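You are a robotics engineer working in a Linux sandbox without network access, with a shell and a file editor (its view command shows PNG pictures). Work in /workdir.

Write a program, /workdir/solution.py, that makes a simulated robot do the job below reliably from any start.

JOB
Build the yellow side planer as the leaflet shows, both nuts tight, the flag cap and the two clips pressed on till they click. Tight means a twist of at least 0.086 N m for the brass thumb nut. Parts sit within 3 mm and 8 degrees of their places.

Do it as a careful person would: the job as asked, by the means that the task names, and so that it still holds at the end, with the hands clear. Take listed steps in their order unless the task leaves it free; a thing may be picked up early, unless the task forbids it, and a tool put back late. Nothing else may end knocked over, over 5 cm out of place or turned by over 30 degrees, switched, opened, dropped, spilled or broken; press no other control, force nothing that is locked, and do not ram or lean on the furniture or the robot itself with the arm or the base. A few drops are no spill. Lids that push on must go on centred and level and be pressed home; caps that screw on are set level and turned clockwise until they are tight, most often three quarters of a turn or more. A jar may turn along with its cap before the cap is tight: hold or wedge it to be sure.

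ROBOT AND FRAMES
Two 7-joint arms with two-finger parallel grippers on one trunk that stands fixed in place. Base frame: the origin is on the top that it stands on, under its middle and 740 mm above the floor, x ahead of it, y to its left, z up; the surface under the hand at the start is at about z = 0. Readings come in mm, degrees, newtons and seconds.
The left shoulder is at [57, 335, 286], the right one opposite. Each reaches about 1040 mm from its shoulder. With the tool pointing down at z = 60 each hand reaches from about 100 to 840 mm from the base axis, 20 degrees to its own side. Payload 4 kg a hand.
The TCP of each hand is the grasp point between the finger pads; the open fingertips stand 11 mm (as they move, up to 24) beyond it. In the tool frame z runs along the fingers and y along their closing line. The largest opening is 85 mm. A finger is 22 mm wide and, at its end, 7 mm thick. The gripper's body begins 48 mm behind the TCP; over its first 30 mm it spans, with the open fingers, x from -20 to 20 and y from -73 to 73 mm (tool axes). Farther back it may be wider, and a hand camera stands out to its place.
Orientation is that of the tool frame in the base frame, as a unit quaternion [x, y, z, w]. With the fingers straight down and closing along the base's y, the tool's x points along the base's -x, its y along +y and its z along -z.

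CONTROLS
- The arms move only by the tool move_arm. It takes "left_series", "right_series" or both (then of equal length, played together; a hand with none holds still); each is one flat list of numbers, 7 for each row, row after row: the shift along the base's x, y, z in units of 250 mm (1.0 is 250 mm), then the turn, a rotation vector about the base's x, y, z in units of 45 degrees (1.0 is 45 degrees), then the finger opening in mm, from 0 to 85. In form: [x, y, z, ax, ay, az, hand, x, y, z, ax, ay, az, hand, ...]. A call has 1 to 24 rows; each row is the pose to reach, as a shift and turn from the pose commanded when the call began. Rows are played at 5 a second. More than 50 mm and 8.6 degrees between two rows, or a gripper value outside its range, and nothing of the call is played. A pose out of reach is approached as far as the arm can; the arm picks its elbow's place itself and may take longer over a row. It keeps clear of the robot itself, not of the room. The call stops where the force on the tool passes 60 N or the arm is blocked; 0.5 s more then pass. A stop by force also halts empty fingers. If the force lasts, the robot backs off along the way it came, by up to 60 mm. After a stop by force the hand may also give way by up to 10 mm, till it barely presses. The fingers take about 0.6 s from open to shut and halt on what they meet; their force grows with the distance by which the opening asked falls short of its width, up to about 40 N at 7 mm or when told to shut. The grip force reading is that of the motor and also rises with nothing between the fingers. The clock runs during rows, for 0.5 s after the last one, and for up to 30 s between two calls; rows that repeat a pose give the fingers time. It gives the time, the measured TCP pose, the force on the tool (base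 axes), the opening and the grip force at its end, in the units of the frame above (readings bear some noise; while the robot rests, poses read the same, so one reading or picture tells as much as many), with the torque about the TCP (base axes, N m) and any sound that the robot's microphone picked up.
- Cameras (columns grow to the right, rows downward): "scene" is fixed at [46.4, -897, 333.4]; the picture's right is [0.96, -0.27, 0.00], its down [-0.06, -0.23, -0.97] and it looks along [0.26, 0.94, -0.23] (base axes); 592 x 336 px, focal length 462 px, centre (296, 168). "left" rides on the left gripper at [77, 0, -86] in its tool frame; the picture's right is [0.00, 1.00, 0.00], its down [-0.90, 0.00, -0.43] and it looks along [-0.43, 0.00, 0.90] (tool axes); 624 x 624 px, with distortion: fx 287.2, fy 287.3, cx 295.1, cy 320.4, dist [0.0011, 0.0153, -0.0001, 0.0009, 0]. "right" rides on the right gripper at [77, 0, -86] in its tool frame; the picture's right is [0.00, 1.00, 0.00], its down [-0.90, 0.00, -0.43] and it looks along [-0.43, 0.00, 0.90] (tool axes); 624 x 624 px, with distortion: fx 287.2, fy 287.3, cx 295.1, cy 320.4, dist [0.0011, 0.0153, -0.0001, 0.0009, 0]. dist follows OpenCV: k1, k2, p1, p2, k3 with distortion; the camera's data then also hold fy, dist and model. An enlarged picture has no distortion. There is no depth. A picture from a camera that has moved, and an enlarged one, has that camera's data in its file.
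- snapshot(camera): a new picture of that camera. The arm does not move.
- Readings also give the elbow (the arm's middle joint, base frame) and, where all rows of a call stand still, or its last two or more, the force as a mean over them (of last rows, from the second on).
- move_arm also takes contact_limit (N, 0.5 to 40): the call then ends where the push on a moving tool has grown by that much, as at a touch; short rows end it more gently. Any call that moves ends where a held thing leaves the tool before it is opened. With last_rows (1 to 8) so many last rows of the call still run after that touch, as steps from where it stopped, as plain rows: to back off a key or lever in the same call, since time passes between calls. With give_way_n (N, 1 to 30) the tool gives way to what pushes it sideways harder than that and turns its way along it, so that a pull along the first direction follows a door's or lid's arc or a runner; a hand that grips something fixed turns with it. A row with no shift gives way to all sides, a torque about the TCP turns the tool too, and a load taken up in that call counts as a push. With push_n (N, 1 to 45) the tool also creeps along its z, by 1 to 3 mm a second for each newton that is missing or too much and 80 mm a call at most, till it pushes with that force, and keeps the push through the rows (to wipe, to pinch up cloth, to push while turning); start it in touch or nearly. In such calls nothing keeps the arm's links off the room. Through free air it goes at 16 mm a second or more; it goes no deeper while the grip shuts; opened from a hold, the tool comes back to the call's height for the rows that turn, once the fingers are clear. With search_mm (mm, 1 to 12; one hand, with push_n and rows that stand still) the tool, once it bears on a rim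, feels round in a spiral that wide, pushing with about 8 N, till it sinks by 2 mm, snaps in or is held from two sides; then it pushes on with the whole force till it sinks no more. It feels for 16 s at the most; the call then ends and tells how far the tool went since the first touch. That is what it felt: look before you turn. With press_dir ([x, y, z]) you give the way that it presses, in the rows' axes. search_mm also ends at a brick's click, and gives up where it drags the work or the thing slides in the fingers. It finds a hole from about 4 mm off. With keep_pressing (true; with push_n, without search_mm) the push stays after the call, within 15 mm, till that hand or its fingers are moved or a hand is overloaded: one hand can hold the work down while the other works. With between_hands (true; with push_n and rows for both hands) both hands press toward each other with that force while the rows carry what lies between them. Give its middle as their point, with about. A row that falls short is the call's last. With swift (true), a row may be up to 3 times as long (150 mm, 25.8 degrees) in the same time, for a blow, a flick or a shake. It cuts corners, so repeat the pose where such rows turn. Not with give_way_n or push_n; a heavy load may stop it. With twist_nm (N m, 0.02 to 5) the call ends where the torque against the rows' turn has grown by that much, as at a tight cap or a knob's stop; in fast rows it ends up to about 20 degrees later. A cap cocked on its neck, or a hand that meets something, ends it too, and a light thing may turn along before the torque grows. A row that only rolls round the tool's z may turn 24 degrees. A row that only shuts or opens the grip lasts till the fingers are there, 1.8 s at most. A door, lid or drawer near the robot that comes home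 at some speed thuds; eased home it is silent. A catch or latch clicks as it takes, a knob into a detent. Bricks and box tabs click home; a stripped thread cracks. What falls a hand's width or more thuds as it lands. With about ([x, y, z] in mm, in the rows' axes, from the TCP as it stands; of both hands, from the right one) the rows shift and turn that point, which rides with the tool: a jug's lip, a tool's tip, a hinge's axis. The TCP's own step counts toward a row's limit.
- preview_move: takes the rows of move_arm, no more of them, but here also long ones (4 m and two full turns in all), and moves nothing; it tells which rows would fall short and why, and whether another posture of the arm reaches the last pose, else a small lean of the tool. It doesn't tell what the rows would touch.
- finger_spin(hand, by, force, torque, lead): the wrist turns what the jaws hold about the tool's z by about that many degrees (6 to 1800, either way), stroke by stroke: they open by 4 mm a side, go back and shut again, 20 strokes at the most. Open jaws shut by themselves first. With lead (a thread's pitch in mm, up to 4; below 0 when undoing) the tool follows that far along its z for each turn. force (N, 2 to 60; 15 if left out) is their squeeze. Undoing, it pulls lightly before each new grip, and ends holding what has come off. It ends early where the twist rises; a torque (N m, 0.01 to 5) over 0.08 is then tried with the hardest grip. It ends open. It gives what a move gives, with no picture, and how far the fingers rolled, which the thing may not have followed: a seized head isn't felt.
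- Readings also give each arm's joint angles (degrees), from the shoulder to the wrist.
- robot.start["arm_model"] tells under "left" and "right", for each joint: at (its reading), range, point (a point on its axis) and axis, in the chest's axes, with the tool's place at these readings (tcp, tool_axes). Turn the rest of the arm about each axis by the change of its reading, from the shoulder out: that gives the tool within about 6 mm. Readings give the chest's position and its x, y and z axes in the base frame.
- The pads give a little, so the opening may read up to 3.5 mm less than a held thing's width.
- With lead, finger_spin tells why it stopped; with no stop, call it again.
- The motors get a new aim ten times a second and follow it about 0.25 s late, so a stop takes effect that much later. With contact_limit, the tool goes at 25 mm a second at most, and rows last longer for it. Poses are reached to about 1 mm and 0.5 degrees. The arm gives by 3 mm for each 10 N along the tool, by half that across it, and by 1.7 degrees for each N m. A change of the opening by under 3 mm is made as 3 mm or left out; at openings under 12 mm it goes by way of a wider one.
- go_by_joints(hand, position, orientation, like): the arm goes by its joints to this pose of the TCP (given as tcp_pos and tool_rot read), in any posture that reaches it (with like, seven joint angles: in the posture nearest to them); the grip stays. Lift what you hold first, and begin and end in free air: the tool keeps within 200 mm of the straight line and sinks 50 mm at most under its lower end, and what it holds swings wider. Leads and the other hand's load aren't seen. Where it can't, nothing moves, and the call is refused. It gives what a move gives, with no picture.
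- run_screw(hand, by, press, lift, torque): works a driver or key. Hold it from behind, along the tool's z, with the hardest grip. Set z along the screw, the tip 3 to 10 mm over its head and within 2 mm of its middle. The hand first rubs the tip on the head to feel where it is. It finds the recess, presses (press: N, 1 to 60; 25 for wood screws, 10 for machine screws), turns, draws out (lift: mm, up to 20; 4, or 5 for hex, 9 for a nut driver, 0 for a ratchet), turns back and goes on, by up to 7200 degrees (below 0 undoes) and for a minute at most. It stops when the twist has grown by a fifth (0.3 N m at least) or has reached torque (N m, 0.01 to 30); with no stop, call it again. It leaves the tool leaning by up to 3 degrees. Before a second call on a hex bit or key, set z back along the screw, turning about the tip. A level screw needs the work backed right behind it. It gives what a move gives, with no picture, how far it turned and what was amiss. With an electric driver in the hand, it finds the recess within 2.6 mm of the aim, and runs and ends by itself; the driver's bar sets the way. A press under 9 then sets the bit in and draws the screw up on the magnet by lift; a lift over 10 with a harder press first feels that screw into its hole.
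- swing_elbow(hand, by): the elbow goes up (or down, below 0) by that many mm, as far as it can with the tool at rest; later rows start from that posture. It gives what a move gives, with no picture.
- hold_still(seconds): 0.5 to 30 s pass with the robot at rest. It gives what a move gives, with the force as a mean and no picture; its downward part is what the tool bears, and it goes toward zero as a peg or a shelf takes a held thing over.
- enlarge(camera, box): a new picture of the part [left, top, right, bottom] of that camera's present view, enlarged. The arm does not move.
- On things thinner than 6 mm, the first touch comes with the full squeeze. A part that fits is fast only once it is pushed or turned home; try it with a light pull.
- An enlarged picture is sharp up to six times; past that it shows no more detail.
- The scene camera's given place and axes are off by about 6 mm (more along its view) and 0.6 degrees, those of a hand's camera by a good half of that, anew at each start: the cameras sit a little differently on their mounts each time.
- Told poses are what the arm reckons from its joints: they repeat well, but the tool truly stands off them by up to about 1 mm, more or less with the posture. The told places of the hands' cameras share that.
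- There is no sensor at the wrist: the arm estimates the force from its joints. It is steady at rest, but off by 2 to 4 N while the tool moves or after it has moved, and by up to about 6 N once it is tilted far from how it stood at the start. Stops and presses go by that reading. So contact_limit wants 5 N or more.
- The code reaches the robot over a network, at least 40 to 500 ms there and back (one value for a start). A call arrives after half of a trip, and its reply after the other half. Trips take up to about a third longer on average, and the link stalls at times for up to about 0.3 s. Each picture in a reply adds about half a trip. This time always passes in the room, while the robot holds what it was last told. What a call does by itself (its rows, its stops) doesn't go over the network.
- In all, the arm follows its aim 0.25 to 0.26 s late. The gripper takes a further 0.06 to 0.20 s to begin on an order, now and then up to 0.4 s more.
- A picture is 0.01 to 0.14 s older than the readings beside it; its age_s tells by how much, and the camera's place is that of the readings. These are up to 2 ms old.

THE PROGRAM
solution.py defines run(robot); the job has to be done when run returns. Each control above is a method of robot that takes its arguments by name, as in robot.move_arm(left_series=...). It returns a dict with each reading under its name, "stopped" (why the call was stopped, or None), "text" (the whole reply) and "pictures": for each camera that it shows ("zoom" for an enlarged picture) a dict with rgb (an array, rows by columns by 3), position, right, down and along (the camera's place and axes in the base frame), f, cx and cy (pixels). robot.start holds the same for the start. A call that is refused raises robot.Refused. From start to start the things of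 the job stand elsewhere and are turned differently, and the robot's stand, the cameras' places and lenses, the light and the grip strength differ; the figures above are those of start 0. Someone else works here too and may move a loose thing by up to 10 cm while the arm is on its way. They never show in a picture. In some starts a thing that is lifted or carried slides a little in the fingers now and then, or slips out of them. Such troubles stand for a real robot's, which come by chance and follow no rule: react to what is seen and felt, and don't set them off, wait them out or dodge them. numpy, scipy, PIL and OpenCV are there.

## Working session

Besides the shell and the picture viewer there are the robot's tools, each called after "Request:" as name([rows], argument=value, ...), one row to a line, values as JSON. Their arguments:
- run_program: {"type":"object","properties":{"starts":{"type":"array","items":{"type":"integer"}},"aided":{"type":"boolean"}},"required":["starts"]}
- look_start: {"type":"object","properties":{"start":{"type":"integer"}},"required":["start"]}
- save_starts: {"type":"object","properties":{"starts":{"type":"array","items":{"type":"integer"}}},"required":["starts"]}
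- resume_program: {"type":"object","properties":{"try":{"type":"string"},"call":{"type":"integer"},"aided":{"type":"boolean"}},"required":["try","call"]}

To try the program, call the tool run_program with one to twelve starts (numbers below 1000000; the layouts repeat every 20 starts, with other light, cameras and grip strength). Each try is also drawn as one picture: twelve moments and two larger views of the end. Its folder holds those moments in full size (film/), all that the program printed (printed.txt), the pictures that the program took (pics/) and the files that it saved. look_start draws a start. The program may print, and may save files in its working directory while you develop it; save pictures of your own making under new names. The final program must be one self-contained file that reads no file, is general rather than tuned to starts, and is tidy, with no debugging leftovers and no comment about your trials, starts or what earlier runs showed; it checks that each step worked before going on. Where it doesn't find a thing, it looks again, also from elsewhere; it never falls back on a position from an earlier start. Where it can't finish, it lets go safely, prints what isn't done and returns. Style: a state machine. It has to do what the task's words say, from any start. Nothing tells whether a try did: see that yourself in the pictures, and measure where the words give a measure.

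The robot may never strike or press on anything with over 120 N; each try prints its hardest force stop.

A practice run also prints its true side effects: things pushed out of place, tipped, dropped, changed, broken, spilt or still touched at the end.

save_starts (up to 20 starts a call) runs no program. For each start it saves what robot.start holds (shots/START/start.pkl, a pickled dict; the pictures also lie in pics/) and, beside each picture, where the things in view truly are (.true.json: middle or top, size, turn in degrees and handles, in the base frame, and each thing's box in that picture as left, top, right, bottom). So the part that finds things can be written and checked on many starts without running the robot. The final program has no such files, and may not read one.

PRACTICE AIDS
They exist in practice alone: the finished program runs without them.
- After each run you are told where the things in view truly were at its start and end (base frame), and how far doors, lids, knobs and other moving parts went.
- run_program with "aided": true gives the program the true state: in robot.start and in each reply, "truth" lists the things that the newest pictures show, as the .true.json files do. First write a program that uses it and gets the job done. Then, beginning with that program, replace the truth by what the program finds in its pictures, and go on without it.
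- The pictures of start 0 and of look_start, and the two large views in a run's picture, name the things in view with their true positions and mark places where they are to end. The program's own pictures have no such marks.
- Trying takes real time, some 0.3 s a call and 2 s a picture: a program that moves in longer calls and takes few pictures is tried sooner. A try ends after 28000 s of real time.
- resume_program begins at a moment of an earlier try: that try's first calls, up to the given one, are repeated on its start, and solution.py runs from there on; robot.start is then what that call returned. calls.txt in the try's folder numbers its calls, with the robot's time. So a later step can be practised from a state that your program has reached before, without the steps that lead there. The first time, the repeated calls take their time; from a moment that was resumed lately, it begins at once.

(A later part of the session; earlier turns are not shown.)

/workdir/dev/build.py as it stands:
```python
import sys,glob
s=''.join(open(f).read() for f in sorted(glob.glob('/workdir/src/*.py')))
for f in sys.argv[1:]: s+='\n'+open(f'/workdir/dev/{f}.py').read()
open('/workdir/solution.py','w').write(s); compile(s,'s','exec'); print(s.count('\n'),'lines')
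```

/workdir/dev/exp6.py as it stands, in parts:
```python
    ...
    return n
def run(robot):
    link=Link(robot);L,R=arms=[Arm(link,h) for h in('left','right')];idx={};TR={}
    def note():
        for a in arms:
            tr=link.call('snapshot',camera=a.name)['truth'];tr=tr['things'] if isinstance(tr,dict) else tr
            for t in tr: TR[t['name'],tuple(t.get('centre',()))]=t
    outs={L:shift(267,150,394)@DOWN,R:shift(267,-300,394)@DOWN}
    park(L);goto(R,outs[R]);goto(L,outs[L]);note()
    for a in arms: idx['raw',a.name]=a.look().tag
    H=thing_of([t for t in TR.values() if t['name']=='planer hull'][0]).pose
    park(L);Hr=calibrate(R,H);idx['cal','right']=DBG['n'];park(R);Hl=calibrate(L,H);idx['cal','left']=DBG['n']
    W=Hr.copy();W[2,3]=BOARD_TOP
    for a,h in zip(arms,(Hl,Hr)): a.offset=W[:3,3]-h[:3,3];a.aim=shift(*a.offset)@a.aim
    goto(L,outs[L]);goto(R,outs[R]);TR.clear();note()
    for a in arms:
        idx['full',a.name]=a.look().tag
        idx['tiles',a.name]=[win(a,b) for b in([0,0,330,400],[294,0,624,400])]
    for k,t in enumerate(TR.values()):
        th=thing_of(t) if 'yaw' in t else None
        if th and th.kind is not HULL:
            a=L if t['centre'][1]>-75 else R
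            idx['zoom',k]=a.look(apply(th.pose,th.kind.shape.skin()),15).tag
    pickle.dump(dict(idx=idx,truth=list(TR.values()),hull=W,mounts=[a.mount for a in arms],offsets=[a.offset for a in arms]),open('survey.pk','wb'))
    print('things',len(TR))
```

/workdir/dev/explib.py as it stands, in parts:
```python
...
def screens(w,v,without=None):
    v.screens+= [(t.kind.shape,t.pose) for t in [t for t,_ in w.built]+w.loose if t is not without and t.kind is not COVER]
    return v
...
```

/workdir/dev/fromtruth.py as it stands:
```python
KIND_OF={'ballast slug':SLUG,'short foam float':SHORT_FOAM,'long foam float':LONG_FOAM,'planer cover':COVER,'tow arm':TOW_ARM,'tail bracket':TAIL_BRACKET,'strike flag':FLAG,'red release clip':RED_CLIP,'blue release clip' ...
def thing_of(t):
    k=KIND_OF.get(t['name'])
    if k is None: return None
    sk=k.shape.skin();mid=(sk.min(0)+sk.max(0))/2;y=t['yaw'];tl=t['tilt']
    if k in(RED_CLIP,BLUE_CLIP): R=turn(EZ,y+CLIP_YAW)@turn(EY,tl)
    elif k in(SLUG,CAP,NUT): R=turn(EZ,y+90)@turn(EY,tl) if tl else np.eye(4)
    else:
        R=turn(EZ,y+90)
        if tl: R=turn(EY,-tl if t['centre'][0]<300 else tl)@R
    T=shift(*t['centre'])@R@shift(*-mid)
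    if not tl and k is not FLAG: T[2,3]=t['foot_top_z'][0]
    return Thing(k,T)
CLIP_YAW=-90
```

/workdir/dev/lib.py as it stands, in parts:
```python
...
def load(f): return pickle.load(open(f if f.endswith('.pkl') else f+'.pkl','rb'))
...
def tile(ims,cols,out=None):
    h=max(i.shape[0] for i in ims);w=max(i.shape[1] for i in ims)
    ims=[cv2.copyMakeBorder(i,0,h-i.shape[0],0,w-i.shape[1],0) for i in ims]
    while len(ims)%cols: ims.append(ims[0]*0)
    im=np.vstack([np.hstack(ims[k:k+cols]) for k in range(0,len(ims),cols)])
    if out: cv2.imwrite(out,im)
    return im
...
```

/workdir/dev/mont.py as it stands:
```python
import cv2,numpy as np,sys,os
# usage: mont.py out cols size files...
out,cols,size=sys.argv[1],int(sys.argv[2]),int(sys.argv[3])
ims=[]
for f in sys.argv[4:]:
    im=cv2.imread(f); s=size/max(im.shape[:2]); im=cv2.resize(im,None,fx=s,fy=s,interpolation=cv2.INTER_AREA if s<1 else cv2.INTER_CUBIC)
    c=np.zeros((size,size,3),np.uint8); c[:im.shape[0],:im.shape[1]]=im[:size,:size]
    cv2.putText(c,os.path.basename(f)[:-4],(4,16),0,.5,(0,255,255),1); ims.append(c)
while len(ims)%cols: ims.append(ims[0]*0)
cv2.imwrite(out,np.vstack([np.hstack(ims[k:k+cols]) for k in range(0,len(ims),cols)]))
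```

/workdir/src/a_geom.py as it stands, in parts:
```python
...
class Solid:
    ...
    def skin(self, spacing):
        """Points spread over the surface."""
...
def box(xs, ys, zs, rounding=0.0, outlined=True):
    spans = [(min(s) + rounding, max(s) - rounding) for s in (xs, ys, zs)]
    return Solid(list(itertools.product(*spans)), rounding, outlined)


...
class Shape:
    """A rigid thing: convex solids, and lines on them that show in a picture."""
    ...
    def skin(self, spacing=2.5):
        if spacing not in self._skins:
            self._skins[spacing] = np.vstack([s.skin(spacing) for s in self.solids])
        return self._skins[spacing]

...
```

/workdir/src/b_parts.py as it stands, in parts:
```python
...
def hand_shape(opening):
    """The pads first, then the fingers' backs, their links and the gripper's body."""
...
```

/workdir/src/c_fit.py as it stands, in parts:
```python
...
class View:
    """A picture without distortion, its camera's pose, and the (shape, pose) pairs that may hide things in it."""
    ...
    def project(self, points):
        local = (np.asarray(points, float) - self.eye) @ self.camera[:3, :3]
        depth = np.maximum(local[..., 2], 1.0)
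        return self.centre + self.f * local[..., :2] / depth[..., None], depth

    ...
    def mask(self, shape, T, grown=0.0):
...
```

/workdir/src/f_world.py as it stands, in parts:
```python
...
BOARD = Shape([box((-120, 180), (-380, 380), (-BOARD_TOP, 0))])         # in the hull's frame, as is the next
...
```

Request:
run_program(starts=[21,24], aided=true)

```text
start 21: the program ran to its end; ended at 61 s after 39 calls; force stops 0; side effects: none; picture: runs/012_start21/film.png
truly, at the start (base frame, mm): ballast slug middle [319.0, 222.0, 27.0], turned -146.0 degrees; ballast slug middle [382.0, 238.0, 27.0], turned 179.0 degrees; ballast slug middle [272.0, 219.0, 27.0], turned -54.0 degrees; ballast slug middle [387.0, 270.0, 27.0], turned 113.0 degrees; short foam float middle [335.0, 350.0, 27.0], turned -90.0 degrees; long foam float middle [167.0, 275.0, 9.0], turned -108.0 degrees; planer cover middle [455.0, 255.0, 33.0], turned -90.0 degrees; tow arm middle [465.0, -63.0, 48.0], turned 58.0 degrees; tail bracket middle [509.0, -350.0, 34.0], turned 93.0 degrees; strike flag middle [377.0, -244.0, 31.0], turned -180.0 degrees; red release clip middle [198.0, -248.0, 18.0], turned -97.0 degrees; blue release clip middle [167.0, -292.0, 7.0], turned -87.0 degrees; brass thumb nut middle [415.0, 44.0, 25.0], turned 72.0 degrees; brass thumb nut middle [195.0, -57.0, 7.0], turned -10.0 degrees; flag cap middle [200.0, -132.0, 6.0], turned -107.0 degrees; planer leaflet middle [627.0, 0.0, 133.0], turned -89.0 degrees
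truly, at the end (base frame, mm): ballast slug middle [319.0, 222.0, 27.0], turned -146.0 degrees; ballast slug middle [382.0, 238.0, 27.0], turned 179.0 degrees; ballast slug middle [272.0, 219.0, 27.0], turned -54.0 degrees; ballast slug middle [387.0, 270.0, 27.0], turned 113.0 degrees; short foam float middle [335.0, 350.0, 27.0], turned -90.0 degrees; long foam float middle [167.0, 275.0, 9.0], turned -108.0 degrees; planer cover middle [455.0, 255.0, 33.0], turned -90.0 degrees; tow arm middle [465.0, -63.0, 48.0], turned 58.0 degrees; tail bracket middle [509.0, -350.0, 34.0], turned 93.0 degrees; strike flag middle [377.0, -244.0, 31.0], turned -180.0 degrees; red release clip middle [198.0, -248.0, 18.0], turned -97.0 degrees; blue release clip middle [167.0, -292.0, 7.0], turned -87.0 degrees; brass thumb nut middle [415.0, 44.0, 25.0], turned 72.0 degrees; brass thumb nut middle [195.0, -57.0, 7.0], turned -10.0 degrees; flag cap middle [200.0, -132.0, 6.0], turned -107.0 degrees; planer hull middle [330.0, 10.0, 39.0], turned -90.0 degrees
  #1 t8 go_by_ l  p[282.2 456.9 393.2] F[2.  0.  0.7] M[0.18, 0.15, 0.03] w85.2 g0.0 dq[ 0.  -0.2 -0.1  0.2  0.1 -0.3  0.1] 
  #2 t12 go_by_ r  p[ 267.3 -300.   393.9] F[ 0.2  0.7 -1.6] M[-0.22, 0.22, 0.04] w85.2 g0.0 dq[-0.8  0.2 -0.5 -0.  -0.2 -0.1  0.3] 
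  #3 t19 go_by_ l  p[266.4 149.8 393.9] F[ 2.  -1.  -0.6] M[0.3, 0.48, -0.09] w85.2 g0.0 dq[-5.1 -0.  -4.7 -0.  -0.3 -0.2  0.6] 
  #8 t28 go_by_ l  p[282.6 457.  393.3] F[-0.1 -0.9  0.8] M[0.33, -0.21, 0.0] w85.2 g0.0 dq[ 4.   0.   3.4 -0.1  0.4  0.1 -0.6] 
  #9 t31 go_by_ r  p[330.   10.4 149.7] F[-1.1 -0.2 -2.4] M[-0.16, -0.17, 0.1] w85.2 g0.0 dq[ 1.3  0.   2.  -0.  -1.4  0.1  1.6] 
cal right [-1.6 -0.3  1.5  0.2  0.4  0.2] [330.1   9.9  19.6] 0.9664450876128307 0.9852377501711476
  #11 t32 move_a2 r  p[330.2  10.1 200.9] F[-0.1 -0.7 -2.7] M[-0.1, 0.04, 0.14] w85.2 g0.0  
  #12 t39 go_by_ r  p[ 207.4 -538.9  393.4] F[ 0.3  0.6 -1.1] M[-0.34, 0.08, 0.15] w85.2 g0.0 dq[ 3.3 -0.1  2.9  0.   0.3  0.1 -0.6] 
  #13 t47 go_by_ l  p[330.    9.8 149.6] F[ 0.3  0.  -1.6] M[0.15, 0.0, -0.12] w85.2 g0.1 dq[ 0.   0.1 -0.2  0.1  0.4 -0.  -0.4] 
cal left [ 1.   0.4 -3.2  0.2  0.5  0.2] [330.8   9.1  20.1] 0.9571873506563182 0.9799189553217483
  #15 t50 go_by_ l  p[268.  149.5 396.2] F[ 0.7 -0.2  0.6] M[0.15, -0.28, -0.13] w85.2 g0.0 dq[-0.6  0.2 -0.6 -0.5 -0.   0.3  0.1] 
  #16 t58 go_by_ r  p[ 267.1 -300.   394.9] F[ 0.2 -0.9 -1.9] M[0.14, 0.09, 0.13] w85.2 g0.1 dq[-0.7  0.2 -0.5 -0.2 -0.2  0.1  0.4] 
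things 16

start 24: the program ran to its end; ended at 65 s after 39 calls; force stops 0; side effects: none; picture: runs/012_start24/film.png
truly, at the start (base frame, mm): ballast slug middle [273.0, 238.0, 27.0], turned 59.0 degrees; ballast slug middle [211.0, 276.0, 27.0], turned -62.0 degrees; short foam float middle [335.0, 300.0, 27.0], turned -90.0 degrees; long foam float middle [335.0, 180.0, 27.0], turned -90.0 degrees; planer cover middle [455.0, 205.0, 33.0], turned -90.0 degrees; tow arm middle [321.0, -199.0, 48.0], turned -4.0 degrees; tail bracket middle [315.0, -346.0, 34.0], turned -60.0 degrees; strike flag middle [376.0, -294.0, 31.0], turned -180.0 degrees; red release clip middle [178.0, -275.0, 7.0], turned 137.0 degrees; blue release clip middle [192.0, -380.0, 16.0], turned -117.0 degrees; brass thumb nut middle [400.0, 11.0, 25.0], turned -171.0 degrees; brass thumb nut middle [224.0, -164.0, 25.0], turned -176.0 degrees; flag cap middle [245.0, -196.0, 24.0], turned -54.0 degrees; planer leaflet middle [638.0, -84.0, 133.0], turned -90.0 degrees; planer hull middle [330.0, -40.0, 39.0], turned -90.0 degrees; planer project board middle [360.0, -40.0, 14.0], turned -90.0 degrees
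truly, at the end (base frame, mm): ballast slug middle [168.0, 150.0, 9.0], turned -2.0 degrees; ballast slug middle [273.0, 238.0, 27.0], turned 59.0 degrees; ballast slug middle [211.0, 276.0, 27.0], turned -62.0 degrees; ballast slug middle [152.0, 217.0, 9.0], turned -84.0 degrees; short foam float middle [335.0, 300.0, 27.0], turned -90.0 degrees; long foam float middle [335.0, 180.0, 27.0], turned -90.0 degrees; planer cover middle [455.0, 205.0, 33.0], turned -90.0 degrees; tow arm middle [321.0, -199.0, 48.0], turned -4.0 degrees; tail bracket middle [315.0, -346.0, 34.0], turned -60.0 degrees; strike flag middle [376.0, -294.0, 31.0], turned -180.0 degrees; red release clip middle [178.0, -275.0, 7.0], turned 137.0 degrees; blue release clip middle [192.0, -380.0, 16.0], turned -117.0 degrees; brass thumb nut middle [400.0, 11.0, 25.0], turned -171.0 degrees; brass thumb nut middle [224.0, -164.0, 25.0], turned -176.0 degrees; flag cap middle [245.0, -196.0, 24.0], turned -54.0 degrees; planer hull middle [330.0, -40.0, 39.0], turned -90.0 degrees
  #1 t8 go_by_ l  p[281.5 457.1 393. ] F[ 1.   0.1 -0.9] M[0.0, 0.2, -0.06] w85.2 g0.0 dq[-0.9  0.  -0.7  0.  -0.1  0.   0.3] 
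  #2 t12 go_by_ r  p[ 266.6 -299.8  394.4] F[ 0.4 -1.8 -0.9] M[0.23, 0.26, 0.23] w85.2 g0.1 dq[-0.7  0.2 -0.5 -0.  -0.1 -0.   0. ] 
  #3 t20 go_by_ l  p[266.9 150.1 393.6] F[-1.5  0.3 -0.8] M[-0.12, -0.15, -0.05] w85.2 g0.1 dq[-2.9  0.1 -2.9 -0.1 -0.  -0.1 -0.1] 
  #8 t29 go_by_ l  p[281.8 457.1 393.1] F[-0.2 -0.2  1.4] M[0.08, 0.05, 0.12] w85.2 g0.1 dq[ 1.4 -0.2  1.5  0.1  0.  -0.1  0.3] 
  #9 t32 go_by_ r  p[329.8 -39.6 149.8] F[ 0.5 -1.1  1.1] M[0.34, 0.16, 0.2] w85.2 g0.0 dq[ 0.1  0.1 -0.  -0.   0.1  0.  -0.2] 
cal right [ 1.   3.  -9.1  0.3 -0.  -0.3] [329.8 -39.8  20.1] 0.9928291046529586 0.9911409471960961
  #11 t33 move_a2 r  p[329.9 -39.9 201.1] F[ 0.3 -0.1  0. ] M[0.12, 0.15, 0.06] w85.2 g0.1  
  #12 t41 go_by_ r  p[ 207.8 -538.6  392.9] F[-0.2 -0.3  0.8] M[0.15, 0.12, 0.07] w85.2 g0.1 dq[ 0.  -0.1  0.3  0.1 -0.2 -0.1  0.5] 
  #13 t48 go_by_ l  p[330.4 -40.  149.6] F[-0.9 -0.5  1.7] M[0.14, -0.14, 0.1] w85.2 g0.0 dq[-2.1  0.2 -3.  -0.2  1.7  0.2 -1.5] 
cal left [ 1.   5.5 -3.7  0.2 -0.  -0.4] [331.1 -40.2  19.9] 0.9933010254498936 0.9854656191131421
  #15 t51 go_by_ l  p[268.1 149.  395.8] F[-0.6  0.5 -1.2] M[-0.09, -0.01, 0.07] w85.2 g0.0 dq[-2.7  0.2 -2.4 -0.5 -0.2  0.2  0.4] 
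  #16 t59 go_by_ r  p[ 267.4 -299.6  396.2] F[-0.1 -0.5  0. ] M[0.16, -0.01, 0.15] w85.2 g0.0 dq[-1.6  0.3 -0.9 -0.4 -0.4  0.1  0.7] 
things 16
```

```bash
cd /workdir/runs/012_start24; python3 -c "
import pickle;d=pickle.load(open('survey.pk','rb'));print(d['idx'])"; python3 ../../dev/mont.py /tmp/m.png 3 624 v0019.png v0020.png v0021.png v0022.png v0023.png v0024.png
```

```text
{('raw', 'left'): 6, ('raw', 'right'): 7, ('cal', 'right'): 10, ('cal', 'left'): 14, ('full', 'left'): 19, ('tiles', 'left'): [20, 21], ('full', 'right'): 22, ('tiles', 'right'): [23, 24], ('zoom', 0): 25, ('zoom', 1): 26, ('zoom', 2): 27, ('zoom', 3): 28, ('zoom', 4): 29, ('zoom', 5): 30, ('zoom', 6): 31, ('zoom', 7): 32, ('zoom', 8): 33, ('zoom', 9): 34, ('zoom', 10): 35, ('zoom', 11): 36, ('zoom', 12): 37, ('zoom', 13): 38, ('zoom', 14): 39}
```

View /tmp/m.png

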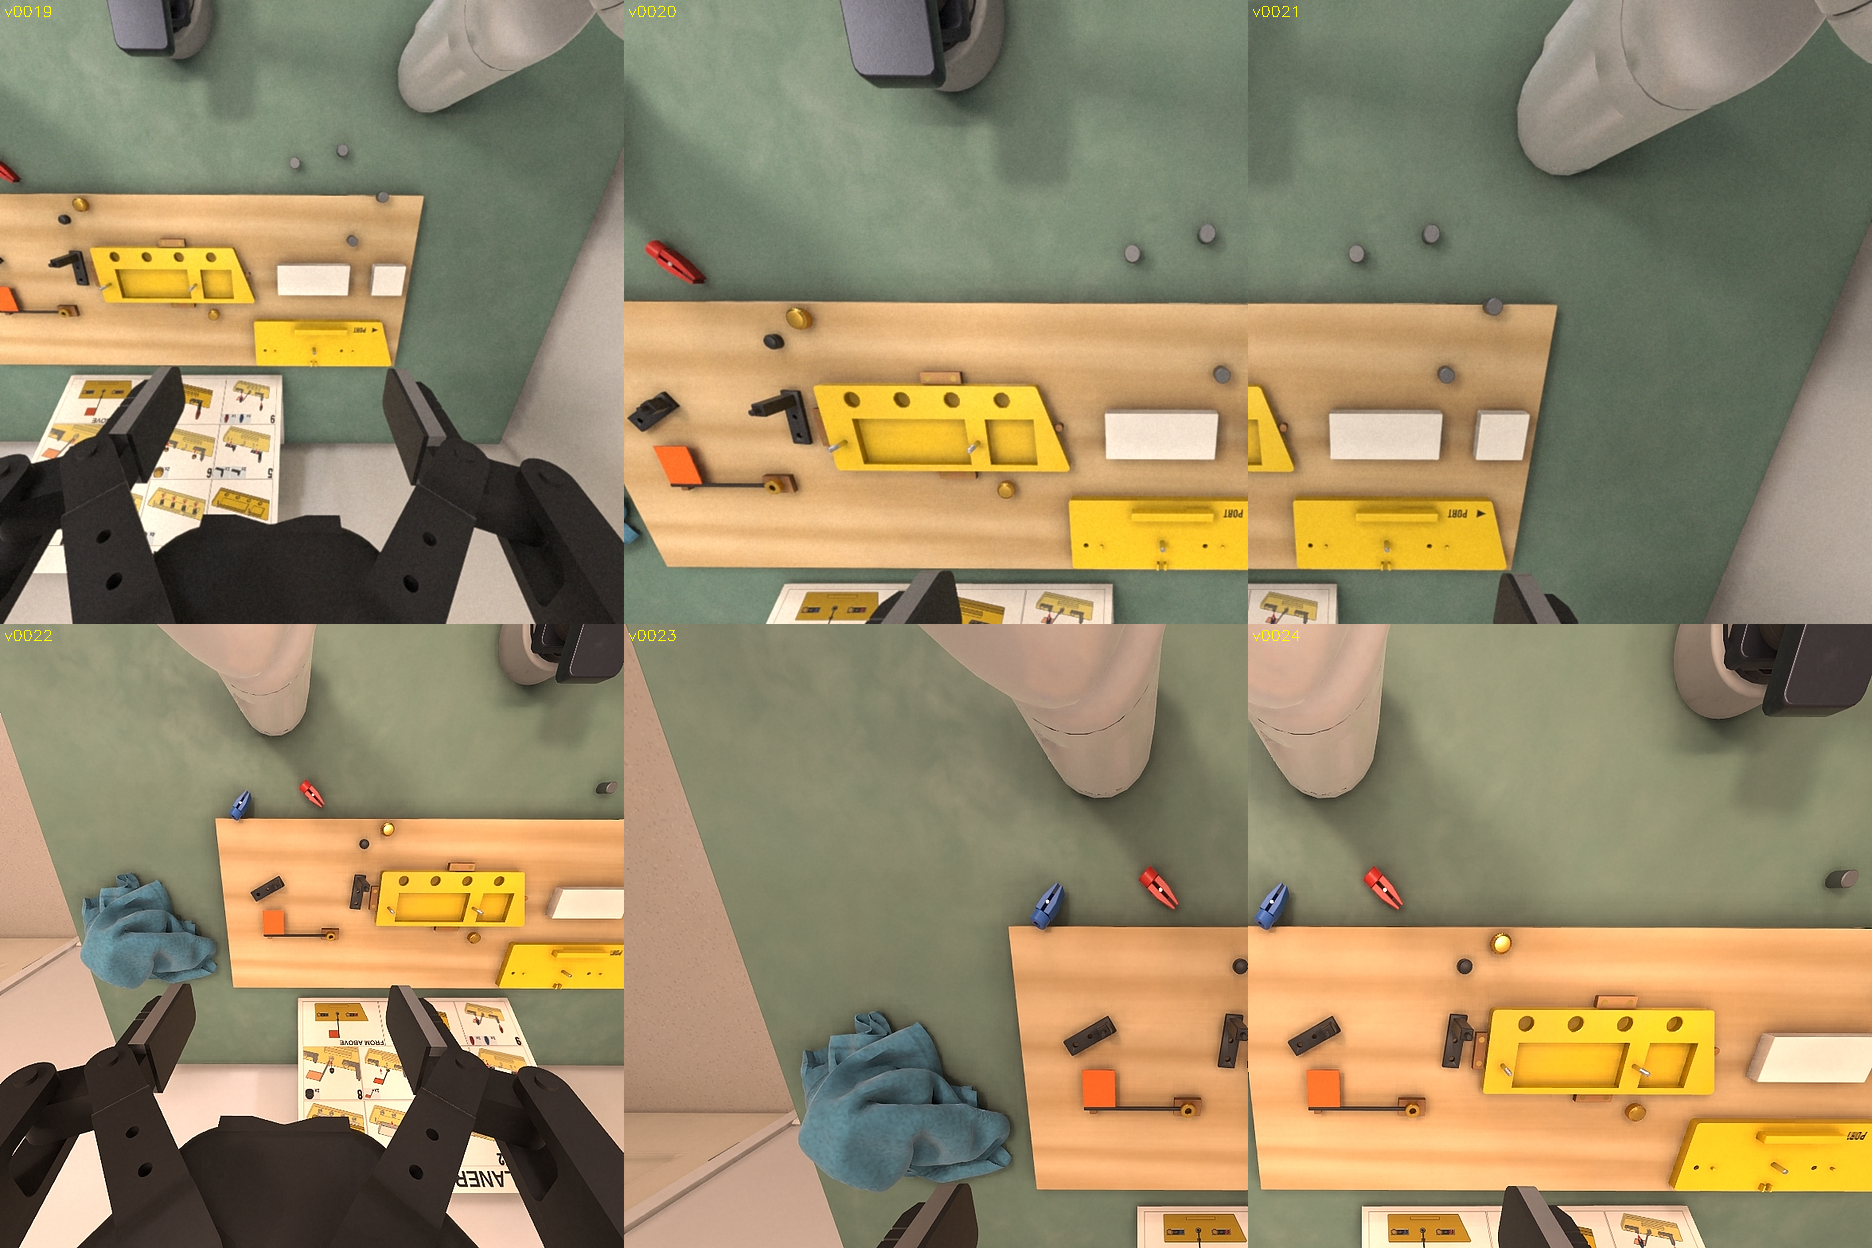

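```bash
cd /workdir && sed -i 's/shift(267,150,394)/shift(285,150,394)/; s/shift(267,-300,394)/shift(285,-280,394)/; s/in(\[0,0,330,400\],\[294,0,624,400\])/in([0,30,350,380],[274,30,624,380])/' dev/exp6.py && sed -i 's/^def run(robot):/def run(robot):\n    import builtins;builtins.print=lambda *a,**k:None/' dev/exp6.py && python3 dev/build.py debug fromtruth explib exp6
```

```text
1356 lines
```

Request:
run_program(starts=[23,25,30,32,35,36], aided=true)

```text
start 23: the program ran to its end; ended at 71 s after 39 calls; force stops 0; side effects: none; picture: runs/013_start23/film.png
truly, at the start (base frame, mm): ballast slug middle [336.0, 299.0, 27.0], turned -156.0 degrees; ballast slug middle [125.0, 147.0, 9.0], turned 52.0 degrees; ballast slug middle [204.0, 254.0, 27.0], turned 26.0 degrees; ballast slug middle [167.0, 241.0, 27.0], turned 103.0 degrees; short foam float middle [285.0, 300.0, 27.0], turned -90.0 degrees; long foam float middle [285.0, 180.0, 27.0], turned -90.0 degrees; planer cover middle [405.0, 205.0, 33.0], turned -90.0 degrees; tow arm middle [437.0, -161.0, 48.0], turned -98.0 degrees; tail bracket middle [441.0, -310.0, 34.0], turned 43.0 degrees; strike flag middle [327.0, -294.0, 31.0], turned -180.0 degrees; red release clip middle [149.0, -71.0, 18.0], turned -95.0 degrees; blue release clip middle [221.0, -340.0, 25.0], turned -23.0 degrees; brass thumb nut middle [397.0, -144.0, 25.0], turned -143.0 degrees; brass thumb nut middle [204.0, -145.0, 25.0], turned 1.0 degrees; flag cap middle [277.0, -267.0, 24.0], turned 136.0 degrees; planer leaflet middle [574.0, -44.0, 133.0], turned -90.0 degrees
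truly, at the end (base frame, mm): ballast slug middle [336.0, 299.0, 27.0], turned -156.0 degrees; ballast slug middle [125.0, 147.0, 9.0], turned 52.0 degrees; ballast slug middle [204.0, 254.0, 27.0], turned 26.0 degrees; ballast slug middle [167.0, 241.0, 27.0], turned 103.0 degrees; short foam float middle [285.0, 300.0, 27.0], turned -90.0 degrees; long foam float middle [285.0, 180.0, 27.0], turned -90.0 degrees; planer cover middle [405.0, 205.0, 33.0], turned -90.0 degrees; tow arm middle [437.0, -161.0, 48.0], turned -98.0 degrees; tail bracket middle [441.0, -310.0, 34.0], turned 43.0 degrees; strike flag middle [327.0, -294.0, 31.0], turned -180.0 degrees; red release clip middle [149.0, -71.0, 18.0], turned -95.0 degrees; blue release clip middle [221.0, -340.0, 25.0], turned -23.0 degrees; brass thumb nut middle [397.0, -144.0, 25.0], turned -143.0 degrees; brass thumb nut middle [204.0, -145.0, 25.0], turned 1.0 degrees; flag cap middle [277.0, -267.0, 24.0], turned 136.0 degrees; planer hull middle [280.0, -40.0, 39.0], turned -90.0 degrees

start 25: the program ran to its end; ended at 73 s after 39 calls; force stops 0; side effects: none; picture: runs/013_start25/film.png
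truly, at the start (base frame, mm): ballast slug middle [384.0, 283.0, 27.0], turned 97.0 degrees; ballast slug middle [180.0, 300.0, 9.0], turned -161.0 degrees; ballast slug middle [355.0, 204.0, 27.0], turned -2.0 degrees; ballast slug middle [242.0, 319.0, 27.0], turned 128.0 degrees; short foam float middle [151.0, 186.0, 9.0], turned 10.0 degrees; long foam float middle [258.0, 198.0, 27.0], turned -179.0 degrees; planer cover middle [455.0, 255.0, 33.0], turned -90.0 degrees; tow arm middle [479.0, -161.0, 48.0], turned -73.0 degrees; tail bracket middle [494.0, -247.0, 34.0], turned -165.0 degrees; strike flag middle [376.0, -244.0, 31.0], turned -180.0 degrees; red release clip middle [237.0, -49.0, 25.0], turned -130.0 degrees; blue release clip middle [149.0, -337.0, 7.0], turned 162.0 degrees; brass thumb nut middle [448.0, -18.0, 25.0], turned 57.0 degrees; brass thumb nut middle [183.0, -94.0, 7.0], turned -51.0 degrees; flag cap middle [201.0, -247.0, 6.0], turned -35.0 degrees; planer hull middle [330.0, 10.0, 39.0], turned -90.0 degrees
truly, at the end (base frame, mm): ballast slug middle [384.0, 283.0, 27.0], turned 97.0 degrees; ballast slug middle [180.0, 300.0, 9.0], turned -161.0 degrees; ballast slug middle [355.0, 204.0, 27.0], turned -2.0 degrees; ballast slug middle [242.0, 319.0, 27.0], turned 128.0 degrees; short foam float middle [151.0, 186.0, 9.0], turned 10.0 degrees; long foam float middle [258.0, 198.0, 27.0], turned -179.0 degrees; planer cover middle [455.0, 255.0, 33.0], turned -90.0 degrees; tow arm middle [479.0, -161.0, 48.0], turned -73.0 degrees; tail bracket middle [494.0, -247.0, 34.0], turned -165.0 degrees; strike flag middle [376.0, -244.0, 31.0], turned -180.0 degrees; red release clip middle [237.0, -49.0, 25.0], turned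 -130.0 degrees; blue release clip middle [149.0, -337.0, 7.0], turned 162.0 degrees; brass thumb nut middle [448.0, -18.0, 25.0], turned 57.0 degrees; brass thumb nut middle [183.0, -94.0, 7.0], turned -51.0 degrees; flag cap middle [201.0, -247.0, 6.0], turned -35.0 degrees; planer hull middle [330.0, 10.0, 39.0], turned -90.0 degrees

start 30: the program ran to its end; ended at 67 s after 39 calls; force stops 0; side effects: none; picture: runs/013_start30/film.png
truly, at the start (base frame, mm): ballast slug middle [193.0, 242.0, 9.0], turned 179.0 degrees; ballast slug middle [201.0, 349.0, 9.0], turned -37.0 degrees; ballast slug middle [236.0, 338.0, 27.0], turned -180.0 degrees; ballast slug middle [201.0, 286.0, 9.0], turned 171.0 degrees; short foam float middle [306.0, 331.0, 27.0], turned 9.0 degrees; long foam float middle [321.0, 233.0, 27.0], turned -90.0 degrees; planer cover middle [450.0, 287.0, 33.0], turned 84.0 degrees; tow arm middle [487.0, 41.0, 48.0], turned 88.0 degrees; tail bracket middle [309.0, -314.0, 34.0], turned 81.0 degrees; strike flag middle [377.0, -244.0, 31.0], turned -180.0 degrees; red release clip middle [259.0, -56.0, 25.0], turned 140.0 degrees; blue release clip middle [199.0, -363.0, 8.0], turned -102.0 degrees; brass thumb nut middle [443.0, -76.0, 25.0], turned -27.0 degrees; brass thumb nut middle [261.0, -93.0, 25.0], turned -96.0 degrees; planer leaflet middle [625.0, 10.0, 133.0], turned -90.0 degrees; planer hull middle [330.0, 10.0, 39.0], turned -90.0 degrees
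truly, at the end (base frame, mm): ballast slug middle [193.0, 242.0, 9.0], turned 179.0 degrees; ballast slug middle [201.0, 349.0, 9.0], turned -37.0 degrees; ballast slug middle [236.0, 338.0, 27.0], turned -180.0 degrees; ballast slug middle [201.0, 286.0, 9.0], turned 171.0 degrees; short foam float middle [306.0, 331.0, 27.0], turned 9.0 degrees; long foam float middle [321.0, 233.0, 27.0], turned -90.0 degrees; planer cover middle [450.0, 287.0, 33.0], turned 84.0 degrees; tow arm middle [487.0, 41.0, 48.0], turned 88.0 degrees; tail bracket middle [309.0, -314.0, 34.0], turned 81.0 degrees; strike flag middle [377.0, -244.0, 31.0], turned -180.0 degrees; red release clip middle [259.0, -56.0, 25.0], turned 140.0 degrees; blue release clip middle [199.0, -363.0, 8.0], turned -102.0 degrees; brass thumb nut middle [443.0, -76.0, 25.0], turned -27.0 degrees; brass thumb nut middle [261.0, -93.0, 25.0], turned -96.0 degrees; flag cap middle [182.0, -262.0, 6.0], turned 73.0 degrees; planer hull middle [330.0, 10.0, 39.0], turned -90.0 degrees

start 32: the program ran to its end; ended at 63 s after 39 calls; force stops 0; side effects: none; picture: runs/013_start32/film.png
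truly, at the start (base frame, mm): ballast slug middle [331.0, 290.0, 27.0], turned 162.0 degrees; ballast slug middle [166.0, 219.0, 27.0], turned -123.0 degrees; ballast slug middle [144.0, 291.0, 9.0], turned 24.0 degrees; ballast slug middle [165.0, 184.0, 27.0], turned 173.0 degrees; short foam float middle [104.0, 212.0, 9.0], turned -16.0 degrees; long foam float middle [285.0, 180.0, 27.0], turned -90.0 degrees; planer cover middle [405.0, 205.0, 33.0], turned -90.0 degrees; tow arm middle [407.0, -176.0, 48.0], turned 43.0 degrees; tail bracket middle [486.0, -406.0, 25.0], turned 1.0 degrees; strike flag middle [326.0, -294.0, 31.0], turned -180.0 degrees; red release clip middle [216.0, -253.0, 25.0], turned -10.0 degrees; blue release clip middle [142.0, -378.0, 7.0], turned 150.0 degrees; brass thumb nut middle [351.0, 51.0, 25.0], turned -148.0 degrees; brass thumb nut middle [104.0, -171.0, 7.0], turned -139.0 degrees; flag cap middle [138.0, -215.0, 6.0], turned 50.0 degrees; planer hull middle [280.0, -40.0, 39.0], turned -90.0 degrees
truly, at the end (base frame, mm): ballast slug middle [331.0, 290.0, 27.0], turned 162.0 degrees; ballast slug middle [166.0, 219.0, 27.0], turned -123.0 degrees; ballast slug middle [144.0, 291.0, 9.0], turned 24.0 degrees; ballast slug middle [165.0, 184.0, 27.0], turned 173.0 degrees; short foam float middle [104.0, 212.0, 9.0], turned -16.0 degrees; long foam float middle [285.0, 180.0, 27.0], turned -90.0 degrees; planer cover middle [405.0, 205.0, 33.0], turned -90.0 degrees; tow arm middle [407.0, -176.0, 48.0], turned 43.0 degrees; tail bracket middle [486.0, -406.0, 25.0], turned 1.0 degrees; strike flag middle [326.0, -294.0, 31.0], turned -180.0 degrees; red release clip middle [216.0, -253.0, 25.0], turned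 -10.0 degrees; blue release clip middle [142.0, -378.0, 7.0], turned 150.0 degrees; brass thumb nut middle [351.0, 51.0, 25.0], turned -148.0 degrees; brass thumb nut middle [104.0, -171.0, 7.0], turned -139.0 degrees; flag cap middle [138.0, -215.0, 6.0], turned 50.0 degrees; planer hull middle [280.0, -40.0, 39.0], turned -90.0 degrees

start 35: the program ran to its end; ended at 62 s after 39 calls; force stops 0; side effects: none; picture: runs/013_start35/film.png
truly, at the start (base frame, mm): ballast slug middle [176.0, 277.0, 7.0], turned 89.0 degrees; ballast slug middle [389.0, 199.0, 27.0], turned 11.0 degrees; ballast slug middle [182.0, 345.0, 9.0], turned 175.0 degrees; ballast slug middle [336.0, 189.0, 27.0], turned -44.0 degrees; short foam float middle [269.0, 341.0, 27.0], turned 178.0 degrees; long foam float middle [164.0, 202.0, 19.0], turned -180.0 degrees; planer cover middle [455.0, 255.0, 33.0], turned -90.0 degrees; tow arm middle [414.0, -148.0, 48.0], turned 166.0 degrees; tail bracket middle [493.0, -359.0, 34.0], turned -13.0 degrees; strike flag middle [376.0, -244.0, 31.0], turned -180.0 degrees; red release clip middle [316.0, -238.0, 25.0], turned -62.0 degrees; blue release clip middle [269.0, -303.0, 25.0], turned 23.0 degrees; brass thumb nut middle [491.0, -87.0, 25.0], turned -112.0 degrees; brass thumb nut middle [259.0, -17.0, 25.0], turned -85.0 degrees; flag cap middle [177.0, -78.0, 7.0], turned -85.0 degrees; planer hull middle [330.0, 10.0, 39.0], turned -90.0 degrees
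truly, at the end (base frame, mm): ballast slug middle [176.0, 277.0, 7.0], turned 89.0 degrees; ballast slug middle [389.0, 199.0, 27.0], turned 11.0 degrees; ballast slug middle [182.0, 345.0, 9.0], turned 175.0 degrees; ballast slug middle [336.0, 189.0, 27.0], turned -44.0 degrees; short foam float middle [269.0, 341.0, 27.0], turned 178.0 degrees; long foam float middle [164.0, 202.0, 19.0], turned -180.0 degrees; planer cover middle [455.0, 255.0, 33.0], turned -90.0 degrees; tow arm middle [414.0, -148.0, 48.0], turned 166.0 degrees; tail bracket middle [493.0, -359.0, 34.0], turned -13.0 degrees; strike flag middle [376.0, -244.0, 31.0], turned -180.0 degrees; red release clip middle [316.0, -238.0, 25.0], turned -62.0 degrees; blue release clip middle [269.0, -303.0, 25.0], turned 23.0 degrees; brass thumb nut middle [491.0, -87.0, 25.0], turned -112.0 degrees; brass thumb nut middle [259.0, -17.0, 25.0], turned -85.0 degrees; flag cap middle [177.0, -78.0, 7.0], turned -85.0 degrees; planer hull middle [330.0, 10.0, 39.0], turned -90.0 degrees

start 36: the program ran to its end; ended at 71 s after 39 calls; force stops 0; side effects: none; picture: runs/013_start36/film.png
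truly, at the start (base frame, mm): ballast slug middle [168.0, 35.0, 27.0], turned 159.0 degrees; ballast slug middle [334.0, 193.0, 27.0], turned -134.0 degrees; ballast slug middle [116.0, 182.0, 9.0], turned 83.0 degrees; ballast slug middle [111.0, 60.0, 9.0], turned 175.0 degrees; short foam float middle [137.0, 126.0, 18.0], turned 175.0 degrees; long foam float middle [249.0, 178.0, 27.0], turned 124.0 degrees; planer cover middle [405.0, 105.0, 33.0], turned -90.0 degrees; tow arm middle [434.0, -148.0, 48.0], turned 25.0 degrees; tail bracket middle [305.0, -518.0, 34.0], turned -17.0 degrees; strike flag middle [327.0, -394.0, 31.0], turned -180.0 degrees; red release clip middle [148.0, -240.0, 7.0], turned 15.0 degrees; blue release clip middle [233.0, -517.0, 25.0], turned -123.0 degrees; brass thumb nut middle [393.0, -85.0, 25.0], turned 159.0 degrees; brass thumb nut middle [252.0, -396.0, 25.0], turned 19.0 degrees; flag cap middle [213.0, -199.0, 24.0], turned -47.0 degrees; planer leaflet middle [577.0, -128.0, 133.0], turned -89.0 degrees
truly, at the end (base frame, mm): ballast slug middle [168.0, 35.0, 27.0], turned 159.0 degrees; ballast slug middle [334.0, 193.0, 27.0], turned -134.0 degrees; ballast slug middle [116.0, 182.0, 9.0], turned 83.0 degrees; ballast slug middle [111.0, 60.0, 9.0], turned 175.0 degrees; short foam float middle [137.0, 126.0, 18.0], turned 175.0 degrees; long foam float middle [249.0, 178.0, 27.0], turned 124.0 degrees; planer cover middle [405.0, 105.0, 33.0], turned -90.0 degrees; tow arm middle [434.0, -148.0, 48.0], turned 25.0 degrees; tail bracket middle [305.0, -518.0, 34.0], turned -17.0 degrees; strike flag middle [327.0, -394.0, 31.0], turned -180.0 degrees; red release clip middle [148.0, -240.0, 7.0], turned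 15.0 degrees; blue release clip middle [233.0, -517.0, 25.0], turned -123.0 degrees; brass thumb nut middle [393.0, -85.0, 25.0], turned 159.0 degrees; brass thumb nut middle [252.0, -396.0, 25.0], turned 19.0 degrees; flag cap middle [213.0, -199.0, 24.0], turned -47.0 degrees; planer hull middle [280.0, -140.0, 39.0], turned -90.0 degrees
```

```bash
cd /workdir && cat > dev/data.py <<'EOF'
from lib import *
exec(open('/workdir/dev/fromtruth.py').read())
SETS=sorted(glob.glob('/workdir/runs/01[23]_*'))
def loadd(d,n):
    p=pickle.load(open(f'{d}/v{n:04d}.pk','rb'));p['rgb']=cv2.imread(f'{d}/v{n:04d}.png')[...,::-1].copy()
    v=View(p,p['camera'],[(hand_shape(round(p['width'],1)),p['tool'])],p['tool']);v.info=p;v.tag=n
    return v
def survey(d): return pickle.load(open(d+'/survey.pk','rb'))
EOF
cat > dev/t_col.py <<'EOF'
from data import *
import collections
S=collections.defaultdict(list)
def lc(c): c=np.log(c+4.);return np.array([c.mean(-1),c[...,0]-c[...,1],c[...,2]-c[...,1]]).T
for d in SETS:
    s=survey(d);H=s['hull'];th=[thing_of(t) for t in s['truth'] if 'yaw' in t];th=[t for t in th if t]
    for a in('left','right'):
        v=loadd(d,s['idx']['full',a]);im=v.rgb.astype(float)
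        free=~v.mask(*v.screens[0],3)
        for t in th: free&=~v.mask(t.kind.shape,t.pose,8)
        b=v.mask(BOARD,H);wood=np.median(im[cv2.erode(b.astype('u1'),np.ones((9,9)))&free>0],0)
        mat=np.median(im[v.mask(Shape([box((-220,-130),(-200,300),(-19,-18))]),H)&free],0)
        out=f"{d[-2:]} {a[0]} wood{wood} {lc(wood)} mat{lc(mat)-lc(wood)}"
        for n in s['idx']['tiles',a]:
            w=loadd(d,n)
            for t in th:
                m=cv2.erode(w.mask(t.kind.shape,t.pose).astype('u1'),np.ones((5,5)))>0
                if m.sum()>30: S[t.kind.colour].append(np.median(lc(w.rgb[m].astype(float)),0)-lc(wood))
        print(out)
for k,x in S.items(): x=np.array(x);print(k,len(x),'mean',x.mean(0),'sd',x.std(0),'min',x.min(0),'max',x.max(0))
EOF
python3 dev/t_col.py
```

```text
21 l wood[193. 148.  96.] [ 4.97  0.26 -0.42] mat[-0.25 -0.32  0.21]
21 r wood[172. 138.  94.] [ 4.9   0.21 -0.37] mat[-0.3  -0.32  0.21]
24 l wood[224. 177. 123.] [ 5.16  0.23 -0.35] mat[-0.25 -0.33  0.19]
24 r wood[253. 181. 118.] [ 5.19  0.33 -0.42] mat[-0.28 -0.34  0.17]
23 l wood[167. 138.  95.] [ 4.9   0.19 -0.36] mat[-0.3  -0.33  0.22]
23 r wood[177. 139.  94.] [ 4.92  0.24 -0.38] mat[-0.31 -0.34  0.21]
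25 l wood[174. 141.  96.] [ 4.92  0.21 -0.37] mat[-0.25 -0.33  0.2 ]
25 r wood[209. 164. 111.] [ 5.08  0.24 -0.38] mat[-0.28 -0.32  0.18]
30 l wood[227. 176. 118.] [ 5.15  0.25 -0.39] mat[-0.24 -0.33  0.2 ]
30 r wood[191. 146.  97.] [ 4.97  0.26 -0.4 ] mat[-0.27 -0.33  0.2 ]
32 l wood[143. 110.  73.] [ 4.69  0.25 -0.39] mat[-0.24 -0.33  0.22]
32 r wood[163. 126.  83.] [ 4.82  0.25 -0.4 ] mat[-0.3  -0.34  0.21]
35 l wood[168. 136.  92.] [ 4.88  0.21 -0.38] mat[-0.24 -0.34  0.2 ]
35 r wood[168. 129.  84.] [ 4.84  0.26 -0.41] mat[-0.29 -0.34  0.2 ]
36 l wood[189. 146.  98.] [ 4.97  0.25 -0.39] mat[-0.27 -0.32  0.18]
36 r wood[199. 161. 108.] [ 5.05  0.21 -0.39] mat[-0.32 -0.33  0.19]
grey 56 mean [-0.42 -0.17  0.3 ] sd [0.18 0.04 0.04] min [-0.98 -0.32  0.16] max [-0.05 -0.07  0.36]
white 36 mean [ 0.33 -0.17  0.27] sd [0.11 0.03 0.01] min [-0.13 -0.25  0.25] max [ 0.5  -0.13  0.29]
yellow 46 mean [-0.24 -0.   -1.07] sd [0.08 0.03 0.18] min [-0.45 -0.13 -1.38] max [-0.06  0.03 -0.64]
black 61 mean [-1.07 -0.13  0.28] sd [0.14 0.03 0.04] min [-1.34 -0.18  0.12] max [-0.85 -0.04  0.33]
orange 22 mean [-0.49  0.51 -0.53] sd [0.12 0.21 0.06] min [-0.92  0.06 -0.68] max [-0.33  0.67 -0.44]
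red 21 mean [-0.65  0.81  0.21] sd [0.19 0.22 0.03] min [-0.97  0.42  0.14] max [-0.37  1.1   0.26]
blue 13 mean [-0.48 -0.45  0.72] sd [0.25 0.08 0.14] min [-1.2  -0.59  0.25] max [-0.18 -0.32  0.84]
brass 32 mean [-0.35  0.05 -0.55] sd [0.2  0.05 0.07] min [-0.64 -0.16 -0.63] max [ 0.09  0.1  -0.38]
```

```bash
cd /workdir && cat > /tmp/z.py <<'EOF'
import sys;sys.path.insert(0,'/workdir/dev')
from data import *
ims=[]
for d in SETS:
    s=survey(d);row=[]
    for k,t in enumerate(s['truth']):
        if ('zoom',k) in s['idx'] and (t['name'] in('ballast slug','brass thumb nut','flag cap') or t['tilt'] not in(0,90)):
            v=loadd(d,s['idx']['zoom',k]);th=thing_of(t);u,dep=v.project(th.middle);h=int(max(22,np.ptp(th.kind.shape.skin(),axis=0).max()*.7)*v.f/dep);u=u.astype(int)
            im=cv2.copyMakeBorder(v.rgb,400,400,400,400,0)[u[1]+400-h:u[1]+400+h,u[0]+400-h:u[0]+400+h]
            row.append(cv2.resize(im[...,::-1],(190,190),interpolation=cv2.INTER_AREA))
    ims+=row+[row[0]*0]*(8-len(row))
tile(ims,8,'/tmp/m.png')
EOF
python3 /tmp/z.py
```

```text
(no output)
```

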